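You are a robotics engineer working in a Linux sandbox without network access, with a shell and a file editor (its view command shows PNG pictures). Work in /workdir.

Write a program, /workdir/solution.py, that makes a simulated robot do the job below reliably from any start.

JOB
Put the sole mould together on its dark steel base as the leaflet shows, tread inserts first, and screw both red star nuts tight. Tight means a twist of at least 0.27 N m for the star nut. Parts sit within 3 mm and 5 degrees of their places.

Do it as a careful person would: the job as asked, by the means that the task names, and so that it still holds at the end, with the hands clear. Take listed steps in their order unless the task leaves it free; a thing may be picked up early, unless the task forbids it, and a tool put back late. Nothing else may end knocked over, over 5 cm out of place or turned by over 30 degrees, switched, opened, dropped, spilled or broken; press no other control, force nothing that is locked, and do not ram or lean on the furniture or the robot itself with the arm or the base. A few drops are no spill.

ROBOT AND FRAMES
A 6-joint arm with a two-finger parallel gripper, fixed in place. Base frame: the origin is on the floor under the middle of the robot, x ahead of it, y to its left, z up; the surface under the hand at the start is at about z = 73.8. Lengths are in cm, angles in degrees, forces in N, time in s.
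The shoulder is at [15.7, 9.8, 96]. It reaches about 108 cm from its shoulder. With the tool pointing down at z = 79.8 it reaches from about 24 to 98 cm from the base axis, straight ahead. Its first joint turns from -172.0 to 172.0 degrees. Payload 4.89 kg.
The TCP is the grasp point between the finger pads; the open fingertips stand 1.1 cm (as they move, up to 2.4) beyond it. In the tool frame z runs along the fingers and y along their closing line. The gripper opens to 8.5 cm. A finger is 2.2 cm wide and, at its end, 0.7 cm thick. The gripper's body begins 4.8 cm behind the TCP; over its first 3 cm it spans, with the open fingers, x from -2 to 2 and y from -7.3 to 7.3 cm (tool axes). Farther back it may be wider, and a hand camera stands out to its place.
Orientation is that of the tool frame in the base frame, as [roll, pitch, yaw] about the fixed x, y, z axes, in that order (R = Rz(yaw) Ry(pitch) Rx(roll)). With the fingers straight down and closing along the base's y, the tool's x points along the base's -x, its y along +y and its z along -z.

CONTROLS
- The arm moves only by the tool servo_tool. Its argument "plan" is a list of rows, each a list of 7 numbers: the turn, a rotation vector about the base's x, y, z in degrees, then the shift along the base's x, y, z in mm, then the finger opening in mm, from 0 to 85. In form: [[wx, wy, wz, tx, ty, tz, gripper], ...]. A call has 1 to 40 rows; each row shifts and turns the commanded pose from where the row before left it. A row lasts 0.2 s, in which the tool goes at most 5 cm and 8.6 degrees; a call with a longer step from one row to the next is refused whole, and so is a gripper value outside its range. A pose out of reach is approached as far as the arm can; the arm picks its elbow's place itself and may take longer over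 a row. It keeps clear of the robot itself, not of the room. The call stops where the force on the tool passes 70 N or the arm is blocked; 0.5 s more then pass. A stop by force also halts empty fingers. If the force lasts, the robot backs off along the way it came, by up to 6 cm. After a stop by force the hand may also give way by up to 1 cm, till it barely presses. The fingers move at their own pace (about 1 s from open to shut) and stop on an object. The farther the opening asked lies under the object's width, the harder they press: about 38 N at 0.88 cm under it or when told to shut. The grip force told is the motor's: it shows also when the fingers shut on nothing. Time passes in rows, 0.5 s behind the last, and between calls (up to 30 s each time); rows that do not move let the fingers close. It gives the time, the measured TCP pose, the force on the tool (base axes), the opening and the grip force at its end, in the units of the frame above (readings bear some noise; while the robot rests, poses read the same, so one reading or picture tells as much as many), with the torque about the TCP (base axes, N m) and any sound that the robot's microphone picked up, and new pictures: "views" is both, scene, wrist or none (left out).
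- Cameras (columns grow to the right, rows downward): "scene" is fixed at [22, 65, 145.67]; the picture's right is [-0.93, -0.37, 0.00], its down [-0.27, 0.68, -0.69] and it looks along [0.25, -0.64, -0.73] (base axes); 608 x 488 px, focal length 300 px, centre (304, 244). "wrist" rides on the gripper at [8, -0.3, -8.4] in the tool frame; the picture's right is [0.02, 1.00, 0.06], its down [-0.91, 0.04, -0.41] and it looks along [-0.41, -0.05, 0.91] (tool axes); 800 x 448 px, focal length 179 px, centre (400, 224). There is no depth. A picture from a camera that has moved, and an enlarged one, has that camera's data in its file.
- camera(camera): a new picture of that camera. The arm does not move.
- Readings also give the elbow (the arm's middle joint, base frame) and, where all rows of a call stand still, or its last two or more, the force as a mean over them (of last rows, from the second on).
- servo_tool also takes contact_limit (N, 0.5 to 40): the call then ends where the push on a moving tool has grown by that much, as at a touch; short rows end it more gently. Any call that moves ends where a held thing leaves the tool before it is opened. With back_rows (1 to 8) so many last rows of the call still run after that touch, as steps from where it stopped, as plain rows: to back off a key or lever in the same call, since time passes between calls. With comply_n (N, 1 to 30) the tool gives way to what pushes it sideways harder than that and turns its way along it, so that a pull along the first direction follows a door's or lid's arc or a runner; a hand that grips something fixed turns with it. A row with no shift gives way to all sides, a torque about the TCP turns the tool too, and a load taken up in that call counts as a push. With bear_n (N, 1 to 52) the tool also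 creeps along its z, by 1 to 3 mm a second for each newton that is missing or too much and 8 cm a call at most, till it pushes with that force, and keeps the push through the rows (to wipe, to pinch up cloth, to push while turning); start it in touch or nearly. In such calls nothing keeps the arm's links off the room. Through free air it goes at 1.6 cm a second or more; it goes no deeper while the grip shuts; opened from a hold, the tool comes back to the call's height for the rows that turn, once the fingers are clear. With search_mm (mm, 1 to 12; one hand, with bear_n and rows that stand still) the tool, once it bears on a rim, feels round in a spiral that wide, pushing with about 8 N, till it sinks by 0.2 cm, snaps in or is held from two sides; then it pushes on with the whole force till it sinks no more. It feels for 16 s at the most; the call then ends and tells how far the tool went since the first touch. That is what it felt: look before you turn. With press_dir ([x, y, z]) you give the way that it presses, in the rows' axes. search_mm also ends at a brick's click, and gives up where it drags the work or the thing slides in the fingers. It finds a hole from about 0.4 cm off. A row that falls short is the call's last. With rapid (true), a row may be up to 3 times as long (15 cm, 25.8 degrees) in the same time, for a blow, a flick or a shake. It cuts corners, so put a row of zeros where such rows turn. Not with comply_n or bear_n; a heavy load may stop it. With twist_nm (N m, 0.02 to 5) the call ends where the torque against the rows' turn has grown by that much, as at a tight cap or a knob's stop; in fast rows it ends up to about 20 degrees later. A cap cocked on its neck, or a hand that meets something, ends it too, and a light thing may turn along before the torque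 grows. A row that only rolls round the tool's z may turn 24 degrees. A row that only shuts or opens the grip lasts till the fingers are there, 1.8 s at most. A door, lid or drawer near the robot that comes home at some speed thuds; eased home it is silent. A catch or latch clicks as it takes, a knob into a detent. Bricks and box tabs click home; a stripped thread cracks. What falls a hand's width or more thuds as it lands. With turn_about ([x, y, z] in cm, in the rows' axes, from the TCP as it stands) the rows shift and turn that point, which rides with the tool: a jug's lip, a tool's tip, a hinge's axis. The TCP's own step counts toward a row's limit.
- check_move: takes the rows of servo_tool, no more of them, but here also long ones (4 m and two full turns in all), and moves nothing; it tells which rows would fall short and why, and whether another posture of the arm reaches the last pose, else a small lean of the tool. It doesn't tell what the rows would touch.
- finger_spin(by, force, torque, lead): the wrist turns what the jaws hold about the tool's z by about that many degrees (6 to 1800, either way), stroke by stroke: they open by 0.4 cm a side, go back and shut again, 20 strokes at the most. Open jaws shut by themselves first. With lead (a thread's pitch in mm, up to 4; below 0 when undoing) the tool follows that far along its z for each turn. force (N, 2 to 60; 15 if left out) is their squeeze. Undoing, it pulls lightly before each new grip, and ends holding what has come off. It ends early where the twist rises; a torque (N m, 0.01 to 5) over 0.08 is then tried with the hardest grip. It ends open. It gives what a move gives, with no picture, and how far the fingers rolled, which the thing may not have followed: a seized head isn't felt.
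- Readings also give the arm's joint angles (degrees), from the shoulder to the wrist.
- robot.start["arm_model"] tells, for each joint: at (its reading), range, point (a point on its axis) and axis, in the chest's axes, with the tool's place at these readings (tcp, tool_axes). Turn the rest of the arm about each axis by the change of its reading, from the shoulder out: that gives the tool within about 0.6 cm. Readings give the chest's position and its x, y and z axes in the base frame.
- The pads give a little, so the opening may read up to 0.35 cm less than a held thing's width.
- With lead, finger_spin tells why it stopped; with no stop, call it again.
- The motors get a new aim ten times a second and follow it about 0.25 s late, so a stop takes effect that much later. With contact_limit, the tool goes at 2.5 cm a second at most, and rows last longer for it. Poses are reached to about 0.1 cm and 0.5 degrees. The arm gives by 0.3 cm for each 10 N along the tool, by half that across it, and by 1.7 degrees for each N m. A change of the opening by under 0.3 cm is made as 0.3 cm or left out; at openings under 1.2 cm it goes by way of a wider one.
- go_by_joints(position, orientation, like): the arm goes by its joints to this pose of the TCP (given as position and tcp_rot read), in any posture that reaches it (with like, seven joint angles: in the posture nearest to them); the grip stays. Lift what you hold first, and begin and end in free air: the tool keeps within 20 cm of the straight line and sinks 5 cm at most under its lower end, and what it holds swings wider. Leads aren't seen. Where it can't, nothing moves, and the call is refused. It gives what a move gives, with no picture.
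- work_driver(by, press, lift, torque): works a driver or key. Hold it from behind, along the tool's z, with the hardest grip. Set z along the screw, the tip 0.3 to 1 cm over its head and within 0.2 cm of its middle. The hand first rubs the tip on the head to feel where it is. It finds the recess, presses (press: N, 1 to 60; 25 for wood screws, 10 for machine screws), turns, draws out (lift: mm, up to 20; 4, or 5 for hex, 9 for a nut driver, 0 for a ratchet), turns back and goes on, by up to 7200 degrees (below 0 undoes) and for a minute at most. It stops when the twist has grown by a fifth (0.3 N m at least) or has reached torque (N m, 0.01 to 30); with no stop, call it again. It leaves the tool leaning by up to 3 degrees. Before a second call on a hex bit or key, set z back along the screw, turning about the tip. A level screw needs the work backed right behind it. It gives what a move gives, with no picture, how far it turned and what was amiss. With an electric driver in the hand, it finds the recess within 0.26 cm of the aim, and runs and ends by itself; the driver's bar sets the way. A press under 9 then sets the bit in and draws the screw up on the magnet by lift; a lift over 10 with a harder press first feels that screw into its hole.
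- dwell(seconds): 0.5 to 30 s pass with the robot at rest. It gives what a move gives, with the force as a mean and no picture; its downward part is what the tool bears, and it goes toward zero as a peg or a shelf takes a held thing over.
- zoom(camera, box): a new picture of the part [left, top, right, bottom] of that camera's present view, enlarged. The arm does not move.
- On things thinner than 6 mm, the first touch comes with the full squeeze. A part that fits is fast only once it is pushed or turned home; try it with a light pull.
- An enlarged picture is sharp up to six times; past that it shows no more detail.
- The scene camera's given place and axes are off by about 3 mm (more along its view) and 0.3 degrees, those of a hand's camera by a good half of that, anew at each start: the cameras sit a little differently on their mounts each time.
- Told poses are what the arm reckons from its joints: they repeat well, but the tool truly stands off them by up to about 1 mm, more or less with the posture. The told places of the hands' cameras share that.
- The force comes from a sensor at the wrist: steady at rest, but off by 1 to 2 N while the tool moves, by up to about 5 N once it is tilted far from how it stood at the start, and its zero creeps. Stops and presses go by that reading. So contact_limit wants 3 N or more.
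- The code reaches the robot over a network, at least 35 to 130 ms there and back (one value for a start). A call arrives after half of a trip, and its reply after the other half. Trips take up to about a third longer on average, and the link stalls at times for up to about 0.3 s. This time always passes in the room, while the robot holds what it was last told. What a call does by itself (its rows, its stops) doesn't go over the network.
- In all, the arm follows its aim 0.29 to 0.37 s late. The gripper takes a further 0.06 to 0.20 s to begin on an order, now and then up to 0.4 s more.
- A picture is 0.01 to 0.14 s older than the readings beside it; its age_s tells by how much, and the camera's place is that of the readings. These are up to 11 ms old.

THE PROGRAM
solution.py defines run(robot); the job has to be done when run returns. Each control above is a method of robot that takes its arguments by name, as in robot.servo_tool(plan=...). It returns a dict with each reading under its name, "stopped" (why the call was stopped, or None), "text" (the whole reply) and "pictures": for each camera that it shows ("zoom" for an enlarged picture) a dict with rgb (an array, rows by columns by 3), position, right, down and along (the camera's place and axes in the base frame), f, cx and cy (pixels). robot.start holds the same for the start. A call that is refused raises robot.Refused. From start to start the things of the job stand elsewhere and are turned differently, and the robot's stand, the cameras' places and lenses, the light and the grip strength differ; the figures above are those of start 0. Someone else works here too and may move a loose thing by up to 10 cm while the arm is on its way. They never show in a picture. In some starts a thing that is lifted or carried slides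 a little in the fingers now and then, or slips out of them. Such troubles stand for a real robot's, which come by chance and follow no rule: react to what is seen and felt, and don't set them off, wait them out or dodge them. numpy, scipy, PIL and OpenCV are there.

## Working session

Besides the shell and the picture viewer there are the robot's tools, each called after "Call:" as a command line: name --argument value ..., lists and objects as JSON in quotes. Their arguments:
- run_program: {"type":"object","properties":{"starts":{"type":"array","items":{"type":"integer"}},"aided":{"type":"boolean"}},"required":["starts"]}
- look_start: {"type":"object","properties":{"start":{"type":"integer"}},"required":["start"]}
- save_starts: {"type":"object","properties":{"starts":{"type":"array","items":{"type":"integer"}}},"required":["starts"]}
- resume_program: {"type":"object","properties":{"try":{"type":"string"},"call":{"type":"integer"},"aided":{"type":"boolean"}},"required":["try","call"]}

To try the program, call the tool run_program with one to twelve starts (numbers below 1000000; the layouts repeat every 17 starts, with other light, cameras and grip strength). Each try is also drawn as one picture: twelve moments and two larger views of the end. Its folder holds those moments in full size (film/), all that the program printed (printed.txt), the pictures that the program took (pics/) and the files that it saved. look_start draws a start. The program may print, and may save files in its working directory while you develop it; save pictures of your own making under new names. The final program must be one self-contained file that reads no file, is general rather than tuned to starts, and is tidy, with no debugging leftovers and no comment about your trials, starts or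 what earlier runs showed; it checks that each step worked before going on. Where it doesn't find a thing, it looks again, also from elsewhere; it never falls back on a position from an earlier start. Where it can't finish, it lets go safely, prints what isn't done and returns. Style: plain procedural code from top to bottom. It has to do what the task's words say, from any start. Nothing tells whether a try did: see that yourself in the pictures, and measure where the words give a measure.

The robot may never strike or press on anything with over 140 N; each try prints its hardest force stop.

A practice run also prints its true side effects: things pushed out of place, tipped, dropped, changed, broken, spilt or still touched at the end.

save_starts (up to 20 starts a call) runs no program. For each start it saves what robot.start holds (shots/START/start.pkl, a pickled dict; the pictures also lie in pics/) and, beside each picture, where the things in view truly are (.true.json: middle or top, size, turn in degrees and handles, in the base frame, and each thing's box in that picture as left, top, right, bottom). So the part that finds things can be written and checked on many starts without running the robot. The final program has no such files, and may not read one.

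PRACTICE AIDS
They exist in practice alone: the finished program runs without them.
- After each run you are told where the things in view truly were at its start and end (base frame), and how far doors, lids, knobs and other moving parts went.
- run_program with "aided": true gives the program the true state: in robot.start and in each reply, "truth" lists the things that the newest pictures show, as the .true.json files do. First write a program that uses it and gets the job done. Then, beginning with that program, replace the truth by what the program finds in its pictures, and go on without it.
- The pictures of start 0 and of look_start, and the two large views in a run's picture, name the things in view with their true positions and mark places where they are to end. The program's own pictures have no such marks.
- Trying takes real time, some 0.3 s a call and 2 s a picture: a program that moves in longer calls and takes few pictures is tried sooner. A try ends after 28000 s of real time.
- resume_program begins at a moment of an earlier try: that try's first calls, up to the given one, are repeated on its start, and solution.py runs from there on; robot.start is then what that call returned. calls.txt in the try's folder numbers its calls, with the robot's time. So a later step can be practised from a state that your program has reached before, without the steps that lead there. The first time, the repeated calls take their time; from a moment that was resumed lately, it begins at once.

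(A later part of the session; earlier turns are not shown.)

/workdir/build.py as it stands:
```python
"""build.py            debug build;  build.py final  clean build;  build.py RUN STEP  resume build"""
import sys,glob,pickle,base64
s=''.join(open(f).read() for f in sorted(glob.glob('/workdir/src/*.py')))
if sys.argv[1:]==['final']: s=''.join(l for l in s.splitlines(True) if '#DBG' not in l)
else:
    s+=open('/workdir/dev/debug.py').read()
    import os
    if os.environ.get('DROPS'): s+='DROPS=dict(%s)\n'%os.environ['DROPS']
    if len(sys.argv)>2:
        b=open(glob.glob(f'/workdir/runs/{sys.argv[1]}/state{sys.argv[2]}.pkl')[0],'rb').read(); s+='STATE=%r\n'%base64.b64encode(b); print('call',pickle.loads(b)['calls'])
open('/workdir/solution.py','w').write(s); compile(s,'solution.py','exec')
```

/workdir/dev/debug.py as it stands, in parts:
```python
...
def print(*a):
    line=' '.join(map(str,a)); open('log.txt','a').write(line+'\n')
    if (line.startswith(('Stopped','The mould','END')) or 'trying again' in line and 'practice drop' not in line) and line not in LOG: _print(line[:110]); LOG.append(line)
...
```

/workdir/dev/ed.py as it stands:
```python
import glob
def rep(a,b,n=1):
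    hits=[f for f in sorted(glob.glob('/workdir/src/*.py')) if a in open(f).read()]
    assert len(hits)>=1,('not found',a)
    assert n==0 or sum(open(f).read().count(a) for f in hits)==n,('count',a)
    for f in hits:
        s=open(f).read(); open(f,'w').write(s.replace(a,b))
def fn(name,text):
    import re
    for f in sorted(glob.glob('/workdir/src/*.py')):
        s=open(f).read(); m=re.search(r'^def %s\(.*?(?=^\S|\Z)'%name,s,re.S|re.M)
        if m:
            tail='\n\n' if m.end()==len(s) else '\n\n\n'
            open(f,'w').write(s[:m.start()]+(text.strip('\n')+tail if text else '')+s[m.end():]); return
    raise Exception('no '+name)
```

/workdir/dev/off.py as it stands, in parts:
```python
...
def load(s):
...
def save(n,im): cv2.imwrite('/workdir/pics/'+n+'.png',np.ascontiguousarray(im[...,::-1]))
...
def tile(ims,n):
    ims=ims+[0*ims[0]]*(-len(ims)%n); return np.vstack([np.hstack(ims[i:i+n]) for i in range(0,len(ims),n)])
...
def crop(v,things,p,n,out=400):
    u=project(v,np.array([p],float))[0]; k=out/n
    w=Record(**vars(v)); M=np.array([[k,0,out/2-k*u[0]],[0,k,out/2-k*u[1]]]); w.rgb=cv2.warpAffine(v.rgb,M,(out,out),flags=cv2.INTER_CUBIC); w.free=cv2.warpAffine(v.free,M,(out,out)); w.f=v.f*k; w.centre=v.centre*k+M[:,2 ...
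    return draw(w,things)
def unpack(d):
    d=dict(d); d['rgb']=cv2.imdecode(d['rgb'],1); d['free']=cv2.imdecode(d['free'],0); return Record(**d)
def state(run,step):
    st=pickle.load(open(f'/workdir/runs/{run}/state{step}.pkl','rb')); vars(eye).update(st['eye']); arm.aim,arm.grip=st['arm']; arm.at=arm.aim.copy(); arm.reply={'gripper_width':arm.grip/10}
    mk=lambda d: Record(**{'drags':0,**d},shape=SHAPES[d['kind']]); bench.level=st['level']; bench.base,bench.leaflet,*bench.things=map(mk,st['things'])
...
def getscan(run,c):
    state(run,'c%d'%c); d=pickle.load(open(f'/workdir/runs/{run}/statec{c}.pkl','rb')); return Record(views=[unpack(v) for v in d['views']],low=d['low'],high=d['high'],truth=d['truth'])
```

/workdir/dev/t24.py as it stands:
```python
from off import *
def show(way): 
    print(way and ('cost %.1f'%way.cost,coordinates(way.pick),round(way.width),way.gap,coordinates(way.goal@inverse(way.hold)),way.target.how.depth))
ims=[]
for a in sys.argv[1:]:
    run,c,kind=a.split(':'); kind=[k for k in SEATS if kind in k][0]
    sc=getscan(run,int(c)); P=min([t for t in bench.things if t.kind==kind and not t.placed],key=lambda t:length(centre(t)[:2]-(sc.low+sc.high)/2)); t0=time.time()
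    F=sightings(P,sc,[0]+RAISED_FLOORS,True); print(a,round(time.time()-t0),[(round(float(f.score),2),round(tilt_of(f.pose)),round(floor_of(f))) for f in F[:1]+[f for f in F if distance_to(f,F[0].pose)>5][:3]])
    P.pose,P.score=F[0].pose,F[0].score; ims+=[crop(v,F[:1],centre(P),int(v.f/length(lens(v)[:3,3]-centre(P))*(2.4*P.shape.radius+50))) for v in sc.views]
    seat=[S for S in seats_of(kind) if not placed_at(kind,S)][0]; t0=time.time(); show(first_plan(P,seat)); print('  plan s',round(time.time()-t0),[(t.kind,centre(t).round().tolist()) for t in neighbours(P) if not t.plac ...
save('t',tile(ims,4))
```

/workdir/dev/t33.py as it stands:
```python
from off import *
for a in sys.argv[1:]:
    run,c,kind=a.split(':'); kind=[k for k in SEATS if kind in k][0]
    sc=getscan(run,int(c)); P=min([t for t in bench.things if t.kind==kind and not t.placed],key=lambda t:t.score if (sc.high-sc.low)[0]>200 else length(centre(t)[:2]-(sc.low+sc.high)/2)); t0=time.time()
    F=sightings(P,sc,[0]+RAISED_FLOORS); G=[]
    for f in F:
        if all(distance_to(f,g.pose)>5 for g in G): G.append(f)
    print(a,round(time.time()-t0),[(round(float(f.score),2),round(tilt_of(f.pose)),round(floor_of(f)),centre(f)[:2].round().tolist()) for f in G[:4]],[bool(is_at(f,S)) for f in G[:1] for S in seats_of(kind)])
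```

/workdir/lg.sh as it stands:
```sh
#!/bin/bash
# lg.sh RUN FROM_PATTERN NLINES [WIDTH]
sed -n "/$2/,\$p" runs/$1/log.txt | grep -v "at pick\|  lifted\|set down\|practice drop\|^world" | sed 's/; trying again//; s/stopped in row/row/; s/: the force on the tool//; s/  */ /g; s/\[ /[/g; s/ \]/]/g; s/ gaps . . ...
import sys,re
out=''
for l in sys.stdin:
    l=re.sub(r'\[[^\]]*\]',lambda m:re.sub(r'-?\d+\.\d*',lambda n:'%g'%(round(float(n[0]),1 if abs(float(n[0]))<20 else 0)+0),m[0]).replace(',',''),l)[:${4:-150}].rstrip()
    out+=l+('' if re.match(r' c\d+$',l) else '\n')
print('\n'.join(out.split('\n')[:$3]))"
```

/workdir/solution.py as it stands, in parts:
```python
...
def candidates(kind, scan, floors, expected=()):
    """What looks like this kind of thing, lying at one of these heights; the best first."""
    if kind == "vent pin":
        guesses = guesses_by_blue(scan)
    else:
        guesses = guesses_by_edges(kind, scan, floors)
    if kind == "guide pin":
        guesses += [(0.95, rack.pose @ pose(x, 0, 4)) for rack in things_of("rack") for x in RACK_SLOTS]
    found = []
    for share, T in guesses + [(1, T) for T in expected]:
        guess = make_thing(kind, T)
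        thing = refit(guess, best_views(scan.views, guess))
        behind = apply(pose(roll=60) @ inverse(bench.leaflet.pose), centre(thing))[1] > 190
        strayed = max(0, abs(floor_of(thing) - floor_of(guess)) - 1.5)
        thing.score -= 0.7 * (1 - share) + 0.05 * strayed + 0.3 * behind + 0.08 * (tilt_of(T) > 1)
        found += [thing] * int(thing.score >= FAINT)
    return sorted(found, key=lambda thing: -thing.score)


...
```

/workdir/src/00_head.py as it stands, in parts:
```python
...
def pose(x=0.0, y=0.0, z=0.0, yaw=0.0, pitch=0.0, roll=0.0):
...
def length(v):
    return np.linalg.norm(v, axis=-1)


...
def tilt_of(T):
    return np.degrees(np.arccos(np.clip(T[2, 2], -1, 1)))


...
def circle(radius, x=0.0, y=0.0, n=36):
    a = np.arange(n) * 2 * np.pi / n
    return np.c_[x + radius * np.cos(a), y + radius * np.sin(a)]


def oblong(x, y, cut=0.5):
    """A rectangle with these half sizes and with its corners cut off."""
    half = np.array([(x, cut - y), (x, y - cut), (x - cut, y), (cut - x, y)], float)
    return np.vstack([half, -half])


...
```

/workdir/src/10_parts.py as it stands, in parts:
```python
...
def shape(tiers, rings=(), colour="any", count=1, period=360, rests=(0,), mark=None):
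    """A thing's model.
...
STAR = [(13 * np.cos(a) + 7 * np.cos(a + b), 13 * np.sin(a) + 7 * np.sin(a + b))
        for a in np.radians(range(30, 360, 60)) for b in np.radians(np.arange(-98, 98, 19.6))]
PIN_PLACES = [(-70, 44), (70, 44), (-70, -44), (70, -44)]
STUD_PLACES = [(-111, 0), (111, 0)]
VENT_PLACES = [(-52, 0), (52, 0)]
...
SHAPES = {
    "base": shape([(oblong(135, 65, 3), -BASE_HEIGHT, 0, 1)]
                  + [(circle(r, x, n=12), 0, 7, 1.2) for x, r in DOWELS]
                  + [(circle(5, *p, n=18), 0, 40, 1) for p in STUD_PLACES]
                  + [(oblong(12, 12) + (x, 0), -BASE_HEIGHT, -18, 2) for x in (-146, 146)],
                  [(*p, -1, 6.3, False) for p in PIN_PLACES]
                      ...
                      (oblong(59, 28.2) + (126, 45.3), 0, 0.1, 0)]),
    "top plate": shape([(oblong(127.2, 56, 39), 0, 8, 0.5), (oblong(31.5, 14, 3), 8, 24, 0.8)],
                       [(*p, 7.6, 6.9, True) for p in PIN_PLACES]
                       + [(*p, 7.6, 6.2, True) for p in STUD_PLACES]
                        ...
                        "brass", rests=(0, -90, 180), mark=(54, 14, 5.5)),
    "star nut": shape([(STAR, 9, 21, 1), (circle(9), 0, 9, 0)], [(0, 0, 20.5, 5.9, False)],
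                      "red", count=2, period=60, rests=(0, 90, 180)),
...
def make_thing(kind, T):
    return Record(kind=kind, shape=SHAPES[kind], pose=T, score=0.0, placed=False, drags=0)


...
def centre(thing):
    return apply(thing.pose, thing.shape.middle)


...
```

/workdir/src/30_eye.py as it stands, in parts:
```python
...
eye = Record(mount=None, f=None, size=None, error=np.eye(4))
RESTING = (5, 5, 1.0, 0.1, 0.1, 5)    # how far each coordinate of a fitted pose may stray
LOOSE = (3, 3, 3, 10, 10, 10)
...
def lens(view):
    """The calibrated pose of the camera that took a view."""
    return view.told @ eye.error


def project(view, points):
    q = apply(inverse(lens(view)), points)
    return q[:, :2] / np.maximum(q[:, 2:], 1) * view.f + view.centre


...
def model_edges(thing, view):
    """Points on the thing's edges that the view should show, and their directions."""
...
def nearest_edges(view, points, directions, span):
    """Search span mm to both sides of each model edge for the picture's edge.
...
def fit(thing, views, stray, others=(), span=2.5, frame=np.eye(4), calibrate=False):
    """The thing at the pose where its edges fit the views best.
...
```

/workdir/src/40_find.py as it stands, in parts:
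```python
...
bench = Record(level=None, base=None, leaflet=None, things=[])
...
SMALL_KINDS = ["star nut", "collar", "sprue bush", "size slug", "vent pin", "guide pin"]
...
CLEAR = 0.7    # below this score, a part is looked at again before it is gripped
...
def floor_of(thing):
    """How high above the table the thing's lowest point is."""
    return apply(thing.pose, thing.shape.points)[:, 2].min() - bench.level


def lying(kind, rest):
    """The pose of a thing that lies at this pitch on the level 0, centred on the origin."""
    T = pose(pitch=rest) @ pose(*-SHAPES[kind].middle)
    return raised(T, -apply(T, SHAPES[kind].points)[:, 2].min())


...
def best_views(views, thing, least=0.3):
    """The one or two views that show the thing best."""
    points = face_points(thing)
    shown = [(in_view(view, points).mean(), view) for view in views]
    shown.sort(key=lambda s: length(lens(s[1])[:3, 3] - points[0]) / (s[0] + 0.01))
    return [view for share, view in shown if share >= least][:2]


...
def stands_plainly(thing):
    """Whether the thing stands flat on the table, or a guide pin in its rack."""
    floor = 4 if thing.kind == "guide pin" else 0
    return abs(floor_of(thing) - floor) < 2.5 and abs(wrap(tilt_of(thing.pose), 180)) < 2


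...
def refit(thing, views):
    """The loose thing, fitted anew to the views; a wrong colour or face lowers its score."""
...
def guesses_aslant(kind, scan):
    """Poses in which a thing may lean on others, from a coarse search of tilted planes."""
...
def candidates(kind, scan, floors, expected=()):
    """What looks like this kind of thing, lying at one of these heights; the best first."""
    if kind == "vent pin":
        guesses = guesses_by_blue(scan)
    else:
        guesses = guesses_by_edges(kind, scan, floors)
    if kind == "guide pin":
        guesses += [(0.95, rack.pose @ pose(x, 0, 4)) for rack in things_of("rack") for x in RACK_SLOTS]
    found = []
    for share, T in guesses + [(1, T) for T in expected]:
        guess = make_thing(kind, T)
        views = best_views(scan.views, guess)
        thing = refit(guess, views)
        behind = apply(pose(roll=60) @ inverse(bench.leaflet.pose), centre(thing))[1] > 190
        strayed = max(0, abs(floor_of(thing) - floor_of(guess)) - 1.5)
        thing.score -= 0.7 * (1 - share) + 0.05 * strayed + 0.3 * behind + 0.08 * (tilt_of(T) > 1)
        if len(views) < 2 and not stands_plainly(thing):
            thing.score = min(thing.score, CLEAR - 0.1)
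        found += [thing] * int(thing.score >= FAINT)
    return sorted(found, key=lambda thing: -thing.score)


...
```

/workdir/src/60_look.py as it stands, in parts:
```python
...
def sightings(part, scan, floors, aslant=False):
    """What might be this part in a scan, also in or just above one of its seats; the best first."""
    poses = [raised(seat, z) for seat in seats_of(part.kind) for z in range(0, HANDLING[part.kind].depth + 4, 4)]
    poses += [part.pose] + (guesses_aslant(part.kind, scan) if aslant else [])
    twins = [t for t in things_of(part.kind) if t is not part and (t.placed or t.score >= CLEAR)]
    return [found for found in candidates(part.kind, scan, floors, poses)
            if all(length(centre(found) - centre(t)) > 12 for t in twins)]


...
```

```bash
cd /workdir/dev && python - <<'EOF'
from ed import *
rep('''        views = best_views(scan.views, guess)
        thing = refit(guess, views)
''','''        thing = refit(guess, best_views(scan.views, guess))
''')
rep('''        if len(views) < 2 and not stands_plainly(thing):''','''        if kind in SMALL_KINDS and not stands_plainly(thing) and len(best_views(scan.views, thing, 0.9)) < 2:''')
rep('''            if all(length(centre(found) - centre(t)) > 12 for t in twins)]''','''            if all(length((centre(found) - centre(t))[:2]) > 10 for t in twins)]''')
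rep('''    poses += [part.pose] + (guesses_aslant(part.kind, scan) if aslant else [])
''','''    poses += [part.pose] + (guesses_aslant(part.kind, scan) if aslant else [])
    if part.kind == "size slug":    # it also fits into its hole sideways
        poses += [poses[0] @ pose(yaw=yaw) @ lying(part.kind, 90) for yaw in range(0, 180, 20)]
''')
EOF
python t33.py 023_start28:{390,509}:guide; python t24.py 023_start20:{170,237}:slug; cd ..;  F='^ over\|^ after\|^ down\|close look 0.[89]\|close look 1\|gripped.* [3-9][0-9]\.[0-9] \['; ./lg.sh 023_start19 "^star nut" 60 120| grep -v "$F" | head -40; echo; ./lg.sh 023_start30 "^collar" 20 120| grep -v "$F"; echo; ./lg.sh 023_start26 "^heel" 16 120| grep -v "$F"
```

```text
023_start28:390:guide 2 [(0.95, 0, 0, [664.0, -26.0]), (0.41, 89, 34, [558.0, 49.0])] [False, False, False, False]
023_start28:509:guide 1 [(0.86, 0, 6, [497.0, 159.0]), (0.6, 0, 14, [497.0, 159.0]), (0.6, 0, 22, [497.0, 159.0]), (0.54, 96, -4, [494.0, 223.0])] [False, False, True, False]
023_start20:170:slug 5 [(0.85, 92, 23), (0.69, 0, 24), (0.64, 22, 27), (0.62, 7, 21)]
('cost 13.3', array([563.33, -70.54, 806.66,  89.99,  -0.  ,   0.  ]), 13, 6, array([ 520.33, -425.69,  783.09,  -55.18,   -0.61,   -1.73]), 0)
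  plan s 6 [('base', [565.0, -67.0, 760.0])]
023_start20:237:slug 5 [(0.83, 93, 23), (0.75, 0, 24), (0.62, 1, 25), (0.54, 12, 36)]
('cost 13.4', array([564.14, -70.24, 806.65, -90.72,  -0.  ,   0.  ]), 13, 6, array([ 519.2 , -447.61,  783.08,  -26.24,    0.44,    2.7 ]), 0)
  plan s 6 [('base', [565.0, -67.0, 760.0])]
star nut @ 756 at [489 120 759] tilt 0 cost 3.0 pick [489 120 775 0.3 0 0] put [547 -47 831 -1 0 0]
 hold 0.87 [-0.6 0.3 0.4] [0 -1.1 0.2] 36.5
 search [0.3 -0.2 7.6] [1 -0.6 0.3] [0.1 0.1 0] 1436.8 ['the tool went since the first touch: [0 0 0]', 'row 3: it sank
 spin -2.2999999999999545 1507.7 54.0 [0 0 0] ['fingers rolled: 1070' 'strokes: 7']
 spin -0.900000000000091 1563.2 54.0 [-0.1 0 0] ['fingers rolled: 610' 'strokes: 5']
 c787 examine [(89 0 55) (88 0 55) (85 0 58)]
== step 17 calls 787 real 1396 cpu 216 MB 272
star nut @ 787 at [458 -345 759] tilt 0 cost 3.0 pick [458 -345 775 -70 0 0] put [543 -269 831 -61 0 0]
 DROP 4 of 7
 c806 c810 examine [(64 176 -0.9) (64 175 -0.9) (63 175 -0.8)]
 c814 examine [(64 176 -0.9) (64 176 -0.8) (64 176 -0.8)]
 c818 c839 c843 examine []
 c864 c885star nut @ 885 at [520 -350 751] tilt 176 cost 22.2 pick [516 -361 767 -109 53 0] put [354 -458 773 -72 -41 0.1]
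 hold 0.55 [0.4 -0.1 0.3] [0.2 0.9 -3.9] 39.6
 c905 examine [(67 91 -0.7) (67 91 -0.7) (67 91 -0.6)]
 c909 c913 examine [(69 91 0) (68 91 0) (68 91 0)]
 c917 examine [(67 90 0.2) (67 90 0.2) (66 90 0.2)]
 c921 c942 c946 examine []
 c950 examine [(70 92 0.1) (69 91 0.2) (69 91 0.3)]
star nut @ 950 at [360 -475 763] tilt 92 cost 21.2 pick [363 -488 773 -76 53 0] put [355 -464 773 -71 -39 0]
 close look 0.79 [0.1 -0.2 0.5] [-1.9 -0.7 0.1]
 hold 0.71 [0 0.4 -1] [0.1 -0.9 1.3] 40.1
star nut @ 965 at [359 -474 759] tilt 0 cost 3.2 pick [359 -474 776 -43 0 0] put [543 -269 831 -61 0 0]
 hold 0.91 [-1 0 0] [0 -3.5 -0.1] 36.5
star nut: it has shifted too far in the fingers
 c985 c989 examine [(87 0 -0.5) (85 0 -0.5)]
star nut @ 989 at [360 -475 759] tilt 0 cost 3.2 pick [360 -475 775 -43 0 0] put [543 -269 831 -61 0 0]
 hold 0.88 [-0.5 0.1 0] [0 -0.3 -0.3] 36.5
 search [0.3 -0.6 8.2] [1.3 0.2 0.5] [-0.1 0.1 0] 2059.2 ['the tool went since the first touch: [0 0 0]', 'row 3: it san
 spin -3.2000000000000455 2128.6 53.5 [-0.1 0 0] ['fingers rolled: 1030' 'strokes: 7']
 spin -1.5 2183.7 54.0 [0 0.1 0] ['fingers rolled: 650' 'strokes: 5']
 c1017 examine [(89 0 56) (88 0 57) (87 0 56)]
 c1021 inspect top plate 0.84 [-0.9 1.2 -0.4]
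 inspect vent pin 0.92 [-0.6 0.7 0.1]
 inspect vent pin 0.95 [-1.2 0.6 -0.2]
 inspect sprue bush 0.93 [-1.2 1.4 -0.1]
 inspect star nut 0.84 [0.3 0.1 0.6]
 inspect star nut 0.81 [-0.2 0.1 0.4]
== step 18 calls 1021 real 1979 cpu 394 MB 286

collar @ 581 at [828 181 735] tilt 0 cost 14.4 pick [827 185 758 -75 -30 0] put [574 38 804 -12 -30 0]
 gripped 18.3 of 27.9 0.0 [0.4 1.9 2]
collar: the fingers did not close on it
 c594 c598 examine [(100 0 0.4) (100 0 0.5) (75 0 0.4)]
collar @ 598 at [899 247 736] tilt 0 cost 3.9 pick [899 247 756 14.7 0 0] put [577 37 802 -12 0 0]
 hold 1.0 [0.1 0.2 0] [0 0.1 0] 28.1
 c626 examine [(100 0 46) (99 0 46) (94 0 46)]
== step 15 calls 626 real 982 cpu 181 MB 274
collar @ 626 at [650 483 735] tilt 0 cost 3.9 pick [650 483 756 30 0 0] put [589 -185 802 -27 0 0]
 hold 1.0 [0.6 0.3 -0.2] [0 0.4 0] 26.1

heel insert @ 57 at [692 -26 741] tilt 0 cost 5.0 pick [694 -24 760 47 0 0] put [540 -22 784 -91 0 0]
 gripped 33.2 of 43.3 0.2 [0.1 -0.2 1.4]
heel insert: the fingers did not close on it
 c72 c76 examine [(90 0 0.9) (89 0 1.2) (89 0 1.1)]
heel insert @ 76 at [690 42 742] tilt 0 cost 4.9 pick [692 44 760 50 0 0] put [540 -22 784 -91 0 0]
 DROP 20 of 21
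 c93 c97 examine [(89 0 25) (89 0 25) (89 0 25)]
== step 2 calls 97 real 178 cpu 46 MB 270
toe insert @ 97 at [391 246 741] tilt 0 cost 8.1 pick [396 251 757 43 0 0] put [540 -118 781 89 0 0]
 hold 0.89 [0.7 -0.3 -0.6] [0 -0.6 0.6] 58.8
```

```bash
cd /workdir/dev && python - <<'EOF'
from ed import *
rep('''        if kind in SMALL_KINDS and not stands_plainly(thing) and len(best_views(scan.views, thing, 0.9)) < 2:
            thing.score = min(thing.score, CLEAR - 0.1)
''','''        if kind in SMALL_KINDS and floor_of(guess) > 5 and len(best_views(scan.views, thing, 0.9)) < 2:
            thing.score -= 0.25    # in a single view, a hole may pass for a round part
''')
EOF
cat > t31.py <<'EOF'
from off import *
ims=[]
for c in (810,905):
    sc=getscan('023_start19',c); P=[t for t in bench.things if t.kind=='star nut' and not t.placed][0]
    g=sightings(P,sc,[0])[0]; p=centre(g); print(g.score,tilt_of(g.pose),floor_of(g))
    for v in sc.views: ims+=[crop(v,x,p,int(v.f/length(lens(v)[:3,3]-p)*56),300) for x in ([],[g])]
save('t',tile(ims,4))
EOF
python t31.py
```

```text
0.5700000000000001 178.44979769741474 -0.666713766093153
0.6646236559139785 90.78702881316815 -0.6135207618826826
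```

View /workdir/pics/t.png

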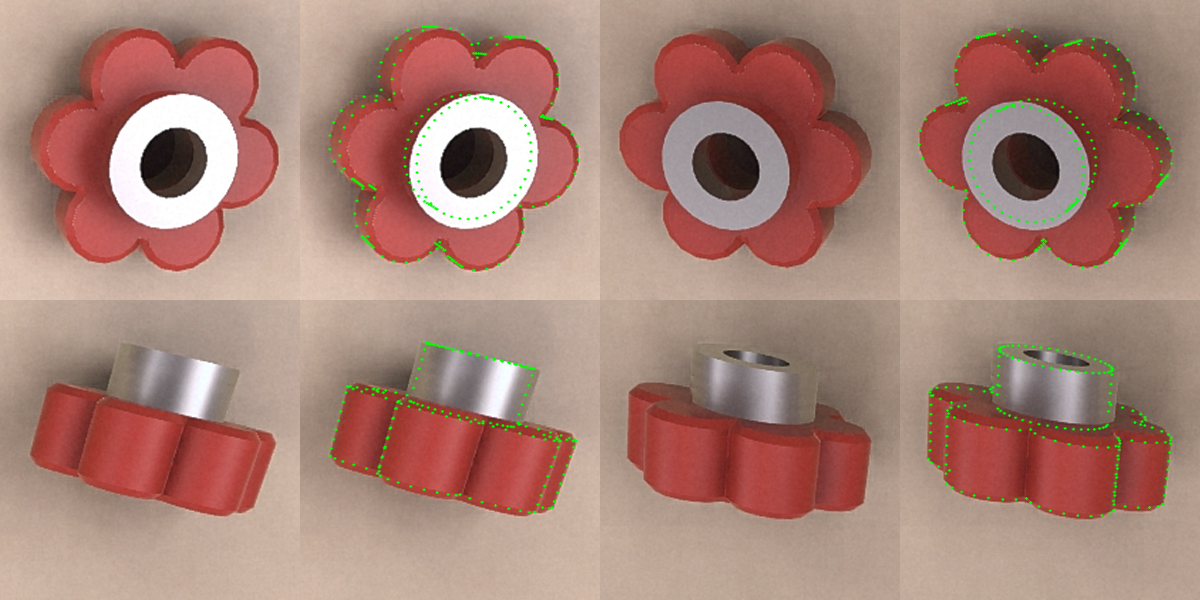

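```bash
cd /workdir/dev && cat > t31.py <<'EOF'
from off import *
C=[]
for c in (810,905,989):
    sc=getscan('023_start19',c); P=[t for t in bench.things if t.kind=='star nut' and not t.placed][0]
    C.append((sc,sightings(P,sc,[0])[0].pose))
R=[]
for hub,low,r in product((9,9.5,10,10.3),(9,9.5,10),(5.3,5.6,5.9)):
    SHAPES['star nut']=shape([(STAR, low, 21, 1), (circle(hub), 0, low, 0)], [(0, 0, 20.5, r, True)],"red", count=2, period=60, rests=(0, 90, 180))
    s=[fit(make_thing('star nut',T),sc.views,LOOSE) for sc,T in C]; R.append((round(sum(f.score for f in s),2),hub,low,r,[round(float(f.score),2) for f in s],[round(tilt_of(f.pose)) for f in s]))
for r in sorted(R)[::-1][:5]+[R[2]]: print(r)
EOF
python t31.py
```

```text
(np.float64(2.71), 10, 9.5, 5.3, [0.93, 0.82, 0.97], [180, 89, 0])
(np.float64(2.71), 10, 9, 5.3, [0.93, 0.81, 0.97], [180, 91, 0])
(np.float64(2.7), 10, 10, 5.3, [0.94, 0.79, 0.97], [180, 89, 0])
(np.float64(2.7), 10, 9.5, 5.6, [0.92, 0.82, 0.96], [180, 89, 0])
(np.float64(2.7), 10, 9, 5.6, [0.92, 0.81, 0.97], [180, 91, 0])
(np.float64(2.29), 9, 9, 5.9, [0.66, 0.75, 0.88], [178, 91, 0])
```

```bash
cd /workdir/dev && python - <<'EOF'
from ed import *
rep('(circle(9), 0, 9, 0)], [(0, 0, 20.5, 5.9, False)]','(circle(10), 0, 9, 0)], [(0, 0, 20.5, 5.4, True)]')
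EOF
cat > t31.py <<'EOF'
from off import *
ims=[]
for run in ('023_start26','023_start30'):
    state(run,0); f=sorted(glob.glob(f'/workdir/runs/{run}/d*pick_topplate.pkl'))[0]; d=pickle.load(open(f,'rb')); v=unpack(d['view']); t=make_thing(*d['things'][0])
    P,D=model_edges(t,v); o,w,ok=nearest_edges(v,P,D,.6); ok&=abs(o)<.5; im=v.rgb.copy(); print(ok.mean())
    for u,k in zip(project(v,P),ok): cv2.circle(im,tuple(np.round(u*16).astype(int)),16 if k else 26,(0,255,0) if k else (255,0,0),-1,cv2.LINE_AA,4)
    ims.append(im)
save('t',tile(ims,2))
EOF
python t31.py
```

```text
0.6710875331564987
0.7250673854447439
```

View /workdir/pics/t.png

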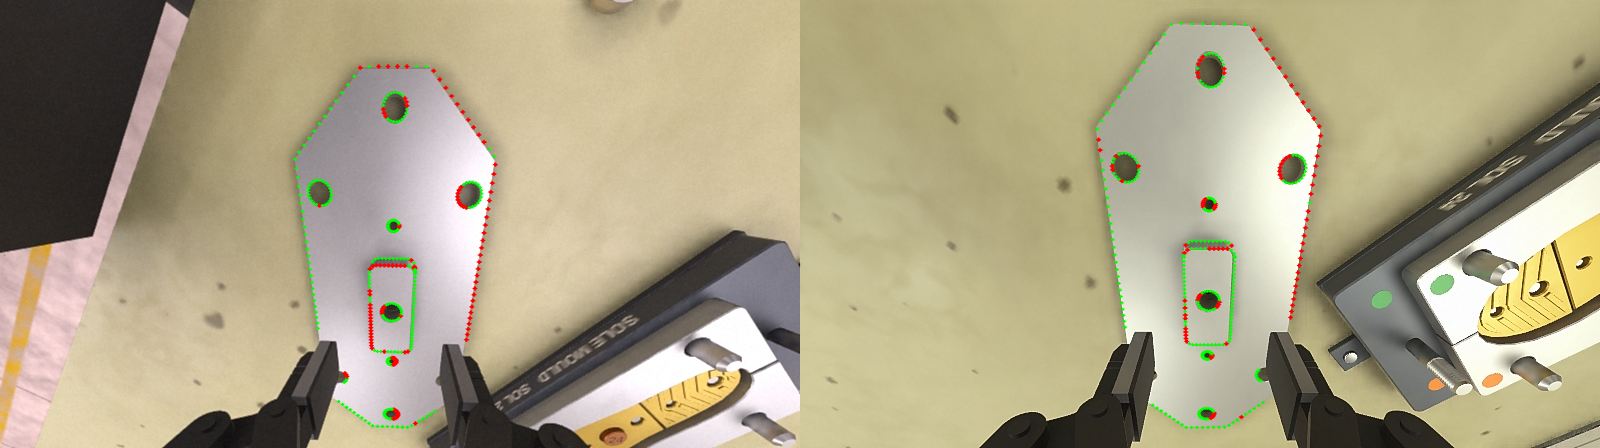

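```bash
cd /workdir/dev && cat > t31.py <<'EOF'
from off import *
S=[]
for f in sorted(glob.glob(f'/workdir/runs/02[23]*/d*_topplate.pkl')):
    if 'inspect' in f: continue
    d=pickle.load(open(f,'rb')); S.append((unpack(d['view']),d['things'][0][1],d['error'],f.split('_')[-2]))
S=S[::2]; print(len(S))
p=dict(L=127.2,W=56,cut=39,ch=.5,bl=31.5,bw=14,bc=3,bch=.8,r1=6.9,r2=6.2,r3=3.5,r4=6.4)
def ev(p):
    g=Record(**p)
    SHAPES['top plate']=shape([(oblong(g.L,g.W,g.cut), 0, 8, g.ch), (oblong(g.bl,g.bw,g.bc), 8, 24,g.bch)],[(*q, 7.6, g.r1, True) for q in PIN_PLACES]+ [(*q, 7.6, g.r2, True) for q in STUD_PLACES]+ [(*q, 7.6, g.r3, True) for q in VENT_PLACES]+ [(0, 0, 23.4, g.r4, False)], "steel", period=180)
    s=[]
    for v,T,e,w in S:
        eye.error=e; s.append(fit(make_thing('top plate',T),[v],RESTING,span=1.5).score)
    return np.mean(s)
best=ev(p); print(best)
for step in(.4,.2):
  for k in ['ch','W','L','cut','bch','bl','bw','bc','r1','r2','r3','r4']:
    for sg in(1,-1):
        n=0
        while (s:=ev(q:={**p,k:round(p[k]+sg*step,2)}))>best+.001: p,best,n=q,s,1
        if n: break
  print(best,p)
EOF
time python t31.py
```

```text
30
0.8807174892999499
0.8838352246107455 {'L': 127.2, 'W': 56, 'cut': 39, 'ch': 0.9, 'bl': 31.5, 'bw': 14, 'bc': 3, 'bch': 1.2, 'r1': 6.9, 'r2': 6.2, 'r3': 3.5, 'r4': 6.4}
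0.8928928469489696 {'L': 127.2, 'W': 56, 'cut': 39, 'ch': 0.9, 'bl': 31.5, 'bw': 14.2, 'bc': 3, 'bch': 1.2, 'r1': 7.1, 'r2': 6.2, 'r3': 3.5, 'r4': 6.4}
real	0m29.956s
user	0m29.904s
sys	0m0.044s
```

```bash
cd /workdir/dev && python - <<'EOF'
from ed import *
rep('(oblong(127.2, 56, 39), 0, 8, 0.5), (oblong(31.5, 14, 3), 8, 24, 0.8)','(oblong(127.2, 56, 39), 0, 8, 0.9), (oblong(31.5, 14.1, 3), 8, 24, 1.2)')
rep('(*p, 7.6, 6.9, True)','(*p, 7.6, 7.1, True)')
EOF
cd ..; DROPS="wall=.5,plate=.5,pin=.4,bush=.6,collar=.4,nut=.5,insert=.6,slug=.9" python build.py
```

```text
(no output)
```

Call:
run_program --starts '[34,35,38,40,42,49]' --aided true

```text
start 34: the program ran to its end; ended at 1925 s after 822 calls; force stops 0; side effects: none; picture: runs/024_start34/film.png
truly, at the start (base frame, cm): toe tread insert middle [72.8, 40.5, 74.2], turned -149.0 degrees; waist tread insert middle [55.5, 34.2, 74.2], turned -34.0 degrees; heel tread insert middle [93.9, 25.7, 74.2], turned 10.0 degrees; copper size slug middle [55.4, -8.9, 74.4], turned 26.0 degrees; green dotted mould wall middle [67.1, 22.8, 74.5], turned -115.0 degrees; orange dotted mould wall middle [71.4, -46.2, 74.5], turned 67.0 degrees; mould top plate middle [53.5, -35.7, 75.0], turned 167.0 degrees; guide pin middle [82.7, 34.2, 76.7], turned 174.0 degrees; guide pin middle [82.2, 29.3, 76.7], turned 174.0 degrees; vent pin middle [88.0, 30.6, 74.8], turned -90.0 degrees; sprue bush middle [92.6, 39.9, 75.4], turned -55.0 degrees; clamp collar middle [49.0, 0.8, 74.2], turned 75.0 degrees; guide pin middle [81.2, -29.9, 76.7], turned 174.0 degrees; guide pin middle [80.7, -34.9, 76.7], turned 174.0 degrees; vent pin middle [72.8, -50.8, 74.8], turned 131.0 degrees; clamp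 collar middle [90.0, 35.9, 74.2], turned -80.0 degrees
truly, at the end (base frame, cm): green dotted mould wall middle [61.4, -3.2, 76.9], turned -96.0 degrees; orange dotted mould wall middle [67.2, -3.9, 76.9], turned -96.0 degrees; mould top plate middle [64.3, -3.6, 78.8], turned 84.0 degrees; guide pin middle [59.2, -10.1, 76.9], turned 140.0 degrees; guide pin middle [69.4, 2.9, 76.9], turned 159.0 degrees; vent pin middle [64.8, 1.6, 78.6], turned 176.0 degrees; sprue bush middle [64.3, -3.5, 79.5], turned -47.0 degrees; guide pin middle [60.6, 3.8, 76.9], turned -84.0 degrees; guide pin middle [68.0, -11.0, 76.9], turned 171.0 degrees; vent pin middle [63.8, -8.8, 78.6], turned 94.0 degrees; clamp collar middle [63.2, -14.7, 78.8], turned -117.0 degrees; star nut middle [65.4, 7.4, 80.3], turned -176.0 degrees; star nut middle [63.2, -14.7, 80.3], turned -164.0 degrees; mould leaflet middle [90.3, -1.2, 87.0], turned -98.0 degrees
The mould is assembled and both star nuts are tight.
END calls 822 real 1778 cpu 319 MB 277

start 35: the program ran to its end; ended at 4023 s after 1749 calls; force stops 0; side effects: wj mould size on the floor; picture: runs/024_start35/film.png
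truly, at the start (base frame, cm): toe tread insert middle [63.2, 42.6, 74.3], turned -3.0 degrees; waist tread insert middle [34.8, 1.1, 74.3], turned -81.0 degrees; heel tread insert middle [34.9, -6.0, 74.3], turned -172.0 degrees; copper size slug middle [41.7, 34.7, 74.5], turned -145.0 degrees; green dotted mould wall middle [62.6, -40.3, 74.5], turned -97.0 degrees; orange dotted mould wall middle [64.6, 19.7, 74.5], turned -89.0 degrees; mould top plate middle [39.5, -32.0, 75.0], turned -4.0 degrees; guide pin middle [70.4, 29.8, 76.7], turned -178.0 degrees; guide pin middle [70.6, 24.8, 76.7], turned -178.0 degrees; vent pin middle [58.2, 22.7, 74.8], turned 54.0 degrees; sprue bush middle [55.4, 17.7, 75.4], turned 127.0 degrees; clamp collar middle [70.2, -10.8, 74.3], turned 156.0 degrees; guide pin middle [78.1, -33.9, 76.7], turned -178.0 degrees; guide pin middle [78.4, -38.9, 76.7], turned -178.0 degrees; vent pin middle [74.7, -33.2, 74.8], turned 119.0 degrees; clamp collar middle [79.1, 31.9, 74.3], turned -63.0 degrees
truly, at the end (base frame, cm): green dotted mould wall middle [54.7, -10.6, 76.9], turned -88.0 degrees; orange dotted mould wall middle [60.5, -10.2, 76.9], turned -88.0 degrees; mould top plate middle [57.5, -10.3, 78.8], turned -87.0 degrees; guide pin middle [61.7, -3.2, 76.9], turned -33.0 degrees; guide pin middle [52.9, -3.6, 76.9], turned -76.0 degrees; vent pin middle [57.3, -5.2, 78.6], turned 161.0 degrees; sprue bush middle [57.6, -10.3, 79.5], turned 126.0 degrees; guide pin middle [53.5, -17.5, 76.9], turned 104.0 degrees; guide pin middle [62.3, -17.1, 76.9], turned 17.0 degrees; vent pin middle [57.8, -15.5, 78.6], turned -141.0 degrees; clamp collar middle [58.1, -21.4, 78.9], turned -123.0 degrees; star nut middle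 [58.1, -21.4, 80.4], turned -29.0 degrees; star nut middle [57.1, 0.8, 80.4], turned 149.0 degrees; mould leaflet middle [87.7, -8.3, 87.1], turned -91.0 degrees
size slug: the arm was stopped on its way: stopped in row 17: the held thing left the tool; the commanded pose
size slug: it is no longer where it was; trying again
size slug: there is no room to grip it; trying again
Stopped FAILED size slug the size slug could not be put in its seat calls 1109
guide pin: the arm was stopped on its way: stopped in row 5: the held thing left the tool; the commanded pose 
guide pin: the fingers did not close on it; trying again
The mould is assembled and both star nuts are tight.
END calls 1749 real 3755 cpu 1275 MB 286

start 38: the program ran to its end; ended at 1372 s after 611 calls; force stops 0; side effects: none; picture: runs/024_start38/film.png
truly, at the start (base frame, cm): toe tread insert middle [48.3, 1.2, 74.5], turned 52.0 degrees; waist tread insert middle [79.0, 39.2, 74.5], turned -7.0 degrees; heel tread insert middle [71.0, 35.1, 74.5], turned -5.0 degrees; copper size slug middle [58.1, -33.0, 74.7], turned 99.0 degrees; green dotted mould wall middle [72.1, -19.8, 74.8], turned -88.0 degrees; orange dotted mould wall middle [43.9, 9.9, 74.8], turned -5.0 degrees; mould top plate middle [38.2, -46.0, 75.3], turned -61.0 degrees; guide pin middle [78.6, 25.5, 77.0], turned 173.0 degrees; guide pin middle [78.0, 20.5, 77.0], turned 173.0 degrees; vent pin middle [73.3, 21.9, 75.1], turned -1.0 degrees; sprue bush middle [56.8, 29.5, 75.7], turned -158.0 degrees; guide pin middle [76.1, -38.7, 77.0], turned 173.0 degrees; guide pin middle [75.6, -43.6, 77.0], turned 173.0 degrees; vent pin middle [70.2, -21.4, 76.5], turned 76.0 degrees; clamp collar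 middle [67.0, 15.1, 74.5], turned 134.0 degrees; star nut middle [52.4, 16.9, 75.1], turned -103.0 degrees
truly, at the end (base frame, cm): toe tread insert middle [59.0, -17.9, 76.9], turned -96.0 degrees; waist tread insert middle [59.5, -12.4, 76.9], turned -97.0 degrees; heel tread insert middle [60.2, -6.7, 76.9], turned -96.0 degrees; green dotted mould wall middle [44.0, 28.9, 74.8], turned 20.0 degrees; orange dotted mould wall middle [58.8, -6.1, 80.2], turned -63.0 degrees; mould top plate middle [38.2, -46.0, 75.3], turned -61.0 degrees; guide pin middle [56.1, -4.6, 77.2], turned 143.0 degrees; guide pin middle [64.8, -5.6, 77.2], turned 143.0 degrees; vent pin middle [73.3, 21.9, 75.1], turned -1.0 degrees; sprue bush middle [56.8, 29.5, 75.7], turned -158.0 degrees; clamp collar middle [67.8, 8.7, 74.5], turned -88.0 degrees; clamp collar middle [67.0, 15.1, 74.5], turned 134.0 degrees; star nut middle [52.4, 16.9, 75.1], turned -103.0 degrees; star nut middle [49.5, -16.5, 75.1], turned -141.0 degrees
toe insert: the arm was stopped on its way: stopped in row 9: the held thing left the tool; the commanded pose
toe insert: it does not go into its seat; trying again
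size slug: it is no longer where it was; trying again
size slug: the arm was stopped on its way: stopped in row 7: the held thing left the tool; the commanded pose 
size slug: there is no room to grip it; trying again
Stopped FAILED size slug the size slug could not be put in its seat calls 387
orange wall: there is no room to grip it; trying again
Stopped: the orange wall could not be put in its seat. Not done: orange wall, green wall, top plate, vent pin,
END calls 611 real 1524 cpu 515 MB 281

start 40: the program ran to its end; ended at 3157 s after 1413 calls; force stops 0; side effects: none; picture: runs/024_start40/film.png
truly, at the start (base frame, cm): toe tread insert middle [94.2, -20.9, 75.4], turned -119.0 degrees; waist tread insert middle [84.4, 40.1, 75.4], turned 163.0 degrees; heel tread insert middle [56.8, 39.5, 75.4], turned 174.0 degrees; copper size slug middle [75.1, 27.0, 75.6], turned -155.0 degrees; green dotted mould wall middle [76.5, -30.2, 75.7], turned 80.0 degrees; orange dotted mould wall middle [67.0, 44.3, 75.7], turned -62.0 degrees; mould top plate middle [44.9, -24.8, 76.2], turned 66.0 degrees; guide pin middle [75.7, 47.4, 77.9], turned -177.0 degrees; guide pin middle [76.0, 42.4, 77.9], turned -177.0 degrees; vent pin middle [56.6, 47.5, 75.7], turned 172.0 degrees; sprue bush middle [57.6, 25.5, 76.6], turned 168.0 degrees; vent pin middle [70.0, -26.8, 76.0], turned -12.0 degrees; clamp collar middle [55.8, 60.4, 75.4], turned -166.0 degrees; star nut middle [39.0, 17.8, 76.0], turned 58.0 degrees; star nut middle [72.0, 7.8, 76.0], turned 143.0 degrees
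truly, at the end (base frame, cm): green dotted mould wall middle [60.3, 7.2, 78.1], turned -87.0 degrees; orange dotted mould wall middle [66.1, 7.3, 78.1], turned -87.0 degrees; mould top plate middle [63.0, 7.3, 80.0], turned 93.0 degrees; guide pin middle [67.2, 14.4, 78.1], turned -143.0 degrees; guide pin middle [58.4, 14.1, 78.1], turned 172.0 degrees; vent pin middle [62.7, 12.5, 79.8], turned -46.0 degrees; sprue bush middle [63.0, 7.3, 80.7], turned 46.0 degrees; guide pin middle [67.9, 0.4, 78.1], turned -163.0 degrees; guide pin middle [59.1, 0.1, 78.1], turned -166.0 degrees; vent pin middle [63.3, 2.1, 79.8], turned -57.0 degrees; clamp collar middle [63.8, -3.8, 80.0], turned 140.0 degrees; star nut middle [63.7, -3.8, 81.5], turned -125.0 degrees; star nut middle [62.6, 18.3, 81.5], turned -117.0 degrees; mould leaflet middle [94.5, 8.8, 88.2], turned -87.0 degrees
heel insert: the fingers did not close on it; trying again
toe insert: it does not go into its seat; trying again
size slug: there is no room to grip it; trying again
The mould is assembled and both star nuts are tight.
END calls 1413 real 3191 cpu 816 MB 286

start 42: the program ran to its end; ended at 1602 s after 887 calls; force stops 0; side effects: none; picture: runs/024_start42/film.png
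truly, at the start (base frame, cm): toe tread insert middle [46.7, -4.9, 74.3], turned -5.0 degrees; waist tread insert middle [63.8, 55.0, 74.3], turned -9.0 degrees; heel tread insert middle [39.4, 22.6, 74.3], turned -9.0 degrees; copper size slug middle [86.4, -25.9, 74.5], turned 167.0 degrees; green dotted mould wall middle [55.0, -14.6, 74.5], turned 18.0 degrees; orange dotted mould wall middle [63.7, 38.4, 74.5], turned -84.0 degrees; mould top plate middle [50.2, -38.2, 75.0], turned -94.0 degrees; guide pin middle [68.5, 45.3, 76.7], turned -177.0 degrees; guide pin middle [68.8, 40.3, 76.7], turned -177.0 degrees; vent pin middle [74.2, 32.7, 74.8], turned 8.0 degrees; sprue bush middle [46.3, 49.4, 75.4], turned 2.0 degrees; clamp collar middle [46.6, 44.5, 74.3], turned 64.0 degrees; guide pin middle [76.4, -18.4, 76.7], turned -177.0 degrees; guide pin middle [76.7, -23.4, 76.7], turned -177.0 degrees; clamp collar middle [45.9, 8.7, 74.3], turned -22.0 degrees; star nut middle [34.4, 9.2, 74.9], turned -14.0 degrees
truly, at the end (base frame, cm): green dotted mould wall middle [53.0, 5.0, 76.9], turned -88.0 degrees; mould top plate middle [55.7, 5.0, 78.8], turned -87.0 degrees; guide pin middle [59.9, 12.3, 76.9], turned 161.0 degrees; guide pin middle [51.1, 11.9, 76.9], turned 63.0 degrees; vent pin middle [55.5, 10.2, 78.6], turned -83.0 degrees; sprue bush middle [55.7, 5.0, 79.5], turned 47.0 degrees; clamp collar middle [63.8, -18.4, 75.1], turned -81.0 degrees; guide pin middle [60.5, -1.7, 76.9], turned -175.0 degrees; guide pin middle [51.8, -2.0, 76.9], turned -165.0 degrees; vent pin middle [56.0, -0.2, 78.6], turned -152.0 degrees; clamp collar middle [55.4, 16.2, 78.9], turned -64.0 degrees; star nut middle [34.4, 9.2, 74.9], turned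 -14.0 degrees; star nut middle [46.5, 30.8, 74.9], turned 52.0 degrees
heel insert: the fingers did not close on it; trying again
guide pin: it does not go into its seat; trying again
Stopped: a collar was not found. Not done: collar, star nut, tightening the nuts.
END calls 887 real 1680 cpu 327 MB 280

start 49: the program ran to its end; ended at 1629 s after 749 calls; force stops 0; side effects: none; picture: runs/024_start49/film.png
truly, at the start (base frame, cm): toe tread insert middle [68.6, 36.1, 74.8], turned -152.0 degrees; waist tread insert middle [79.4, 45.1, 74.8], turned 164.0 degrees; heel tread insert middle [91.3, -38.8, 74.8], turned 58.0 degrees; copper size slug middle [54.6, -17.3, 75.0], turned -173.0 degrees; green dotted mould wall middle [75.2, 15.9, 75.0], turned -74.0 degrees; orange dotted mould wall middle [77.4, -41.5, 75.0], turned -88.0 degrees; mould top plate middle [56.6, -48.3, 75.5], turned -54.0 degrees; guide pin middle [83.0, 30.9, 77.2], turned 177.0 degrees; guide pin middle [82.8, 25.9, 77.2], turned 177.0 degrees; sprue bush middle [71.1, 30.4, 75.9], turned -9.0 degrees; clamp collar middle [77.5, -17.5, 74.8], turned -137.0 degrees; vent pin middle [62.9, -26.3, 75.3], turned 150.0 degrees; clamp collar middle [75.1, -6.2, 74.8], turned -33.0 degrees; star nut middle [60.8, 15.5, 75.4], turned 17.0 degrees; star nut middle [89.2, 22.2, 75.4], turned 28.0 degrees
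truly, at the end (base frame, cm): toe tread insert middle [68.6, 36.1, 74.8], turned -152.0 degrees; waist tread insert middle [66.5, -8.3, 77.2], turned -92.0 degrees; heel tread insert middle [54.5, 27.1, 74.8], turned 110.0 degrees; green dotted mould wall middle [75.2, 15.9, 75.0], turned -74.0 degrees; orange dotted mould wall middle [77.4, -41.5, 75.0], turned -88.0 degrees; mould top plate middle [56.6, -48.3, 75.5], turned -54.0 degrees; guide pin middle [83.0, 30.9, 77.2], turned 177.0 degrees; guide pin middle [82.8, 25.9, 77.2], turned 177.0 degrees; vent pin middle [62.8, 17.7, 75.0], turned 23.0 degrees; sprue bush middle [71.1, 30.4, 75.9], turned -9.0 degrees; clamp collar middle [75.1, -6.2, 74.8], turned -33.0 degrees; star nut middle [60.8, 15.5, 75.4], turned 17.0 degrees; star nut middle [89.2, 22.2, 75.4], turned 28.0 degrees
heel insert: it does not go into its seat; trying again
Stopped: the heel insert could not be put in its seat. Not done: heel insert, toe insert, size slug, guide pin
END calls 749 real 1583 cpu 103 MB 273
```

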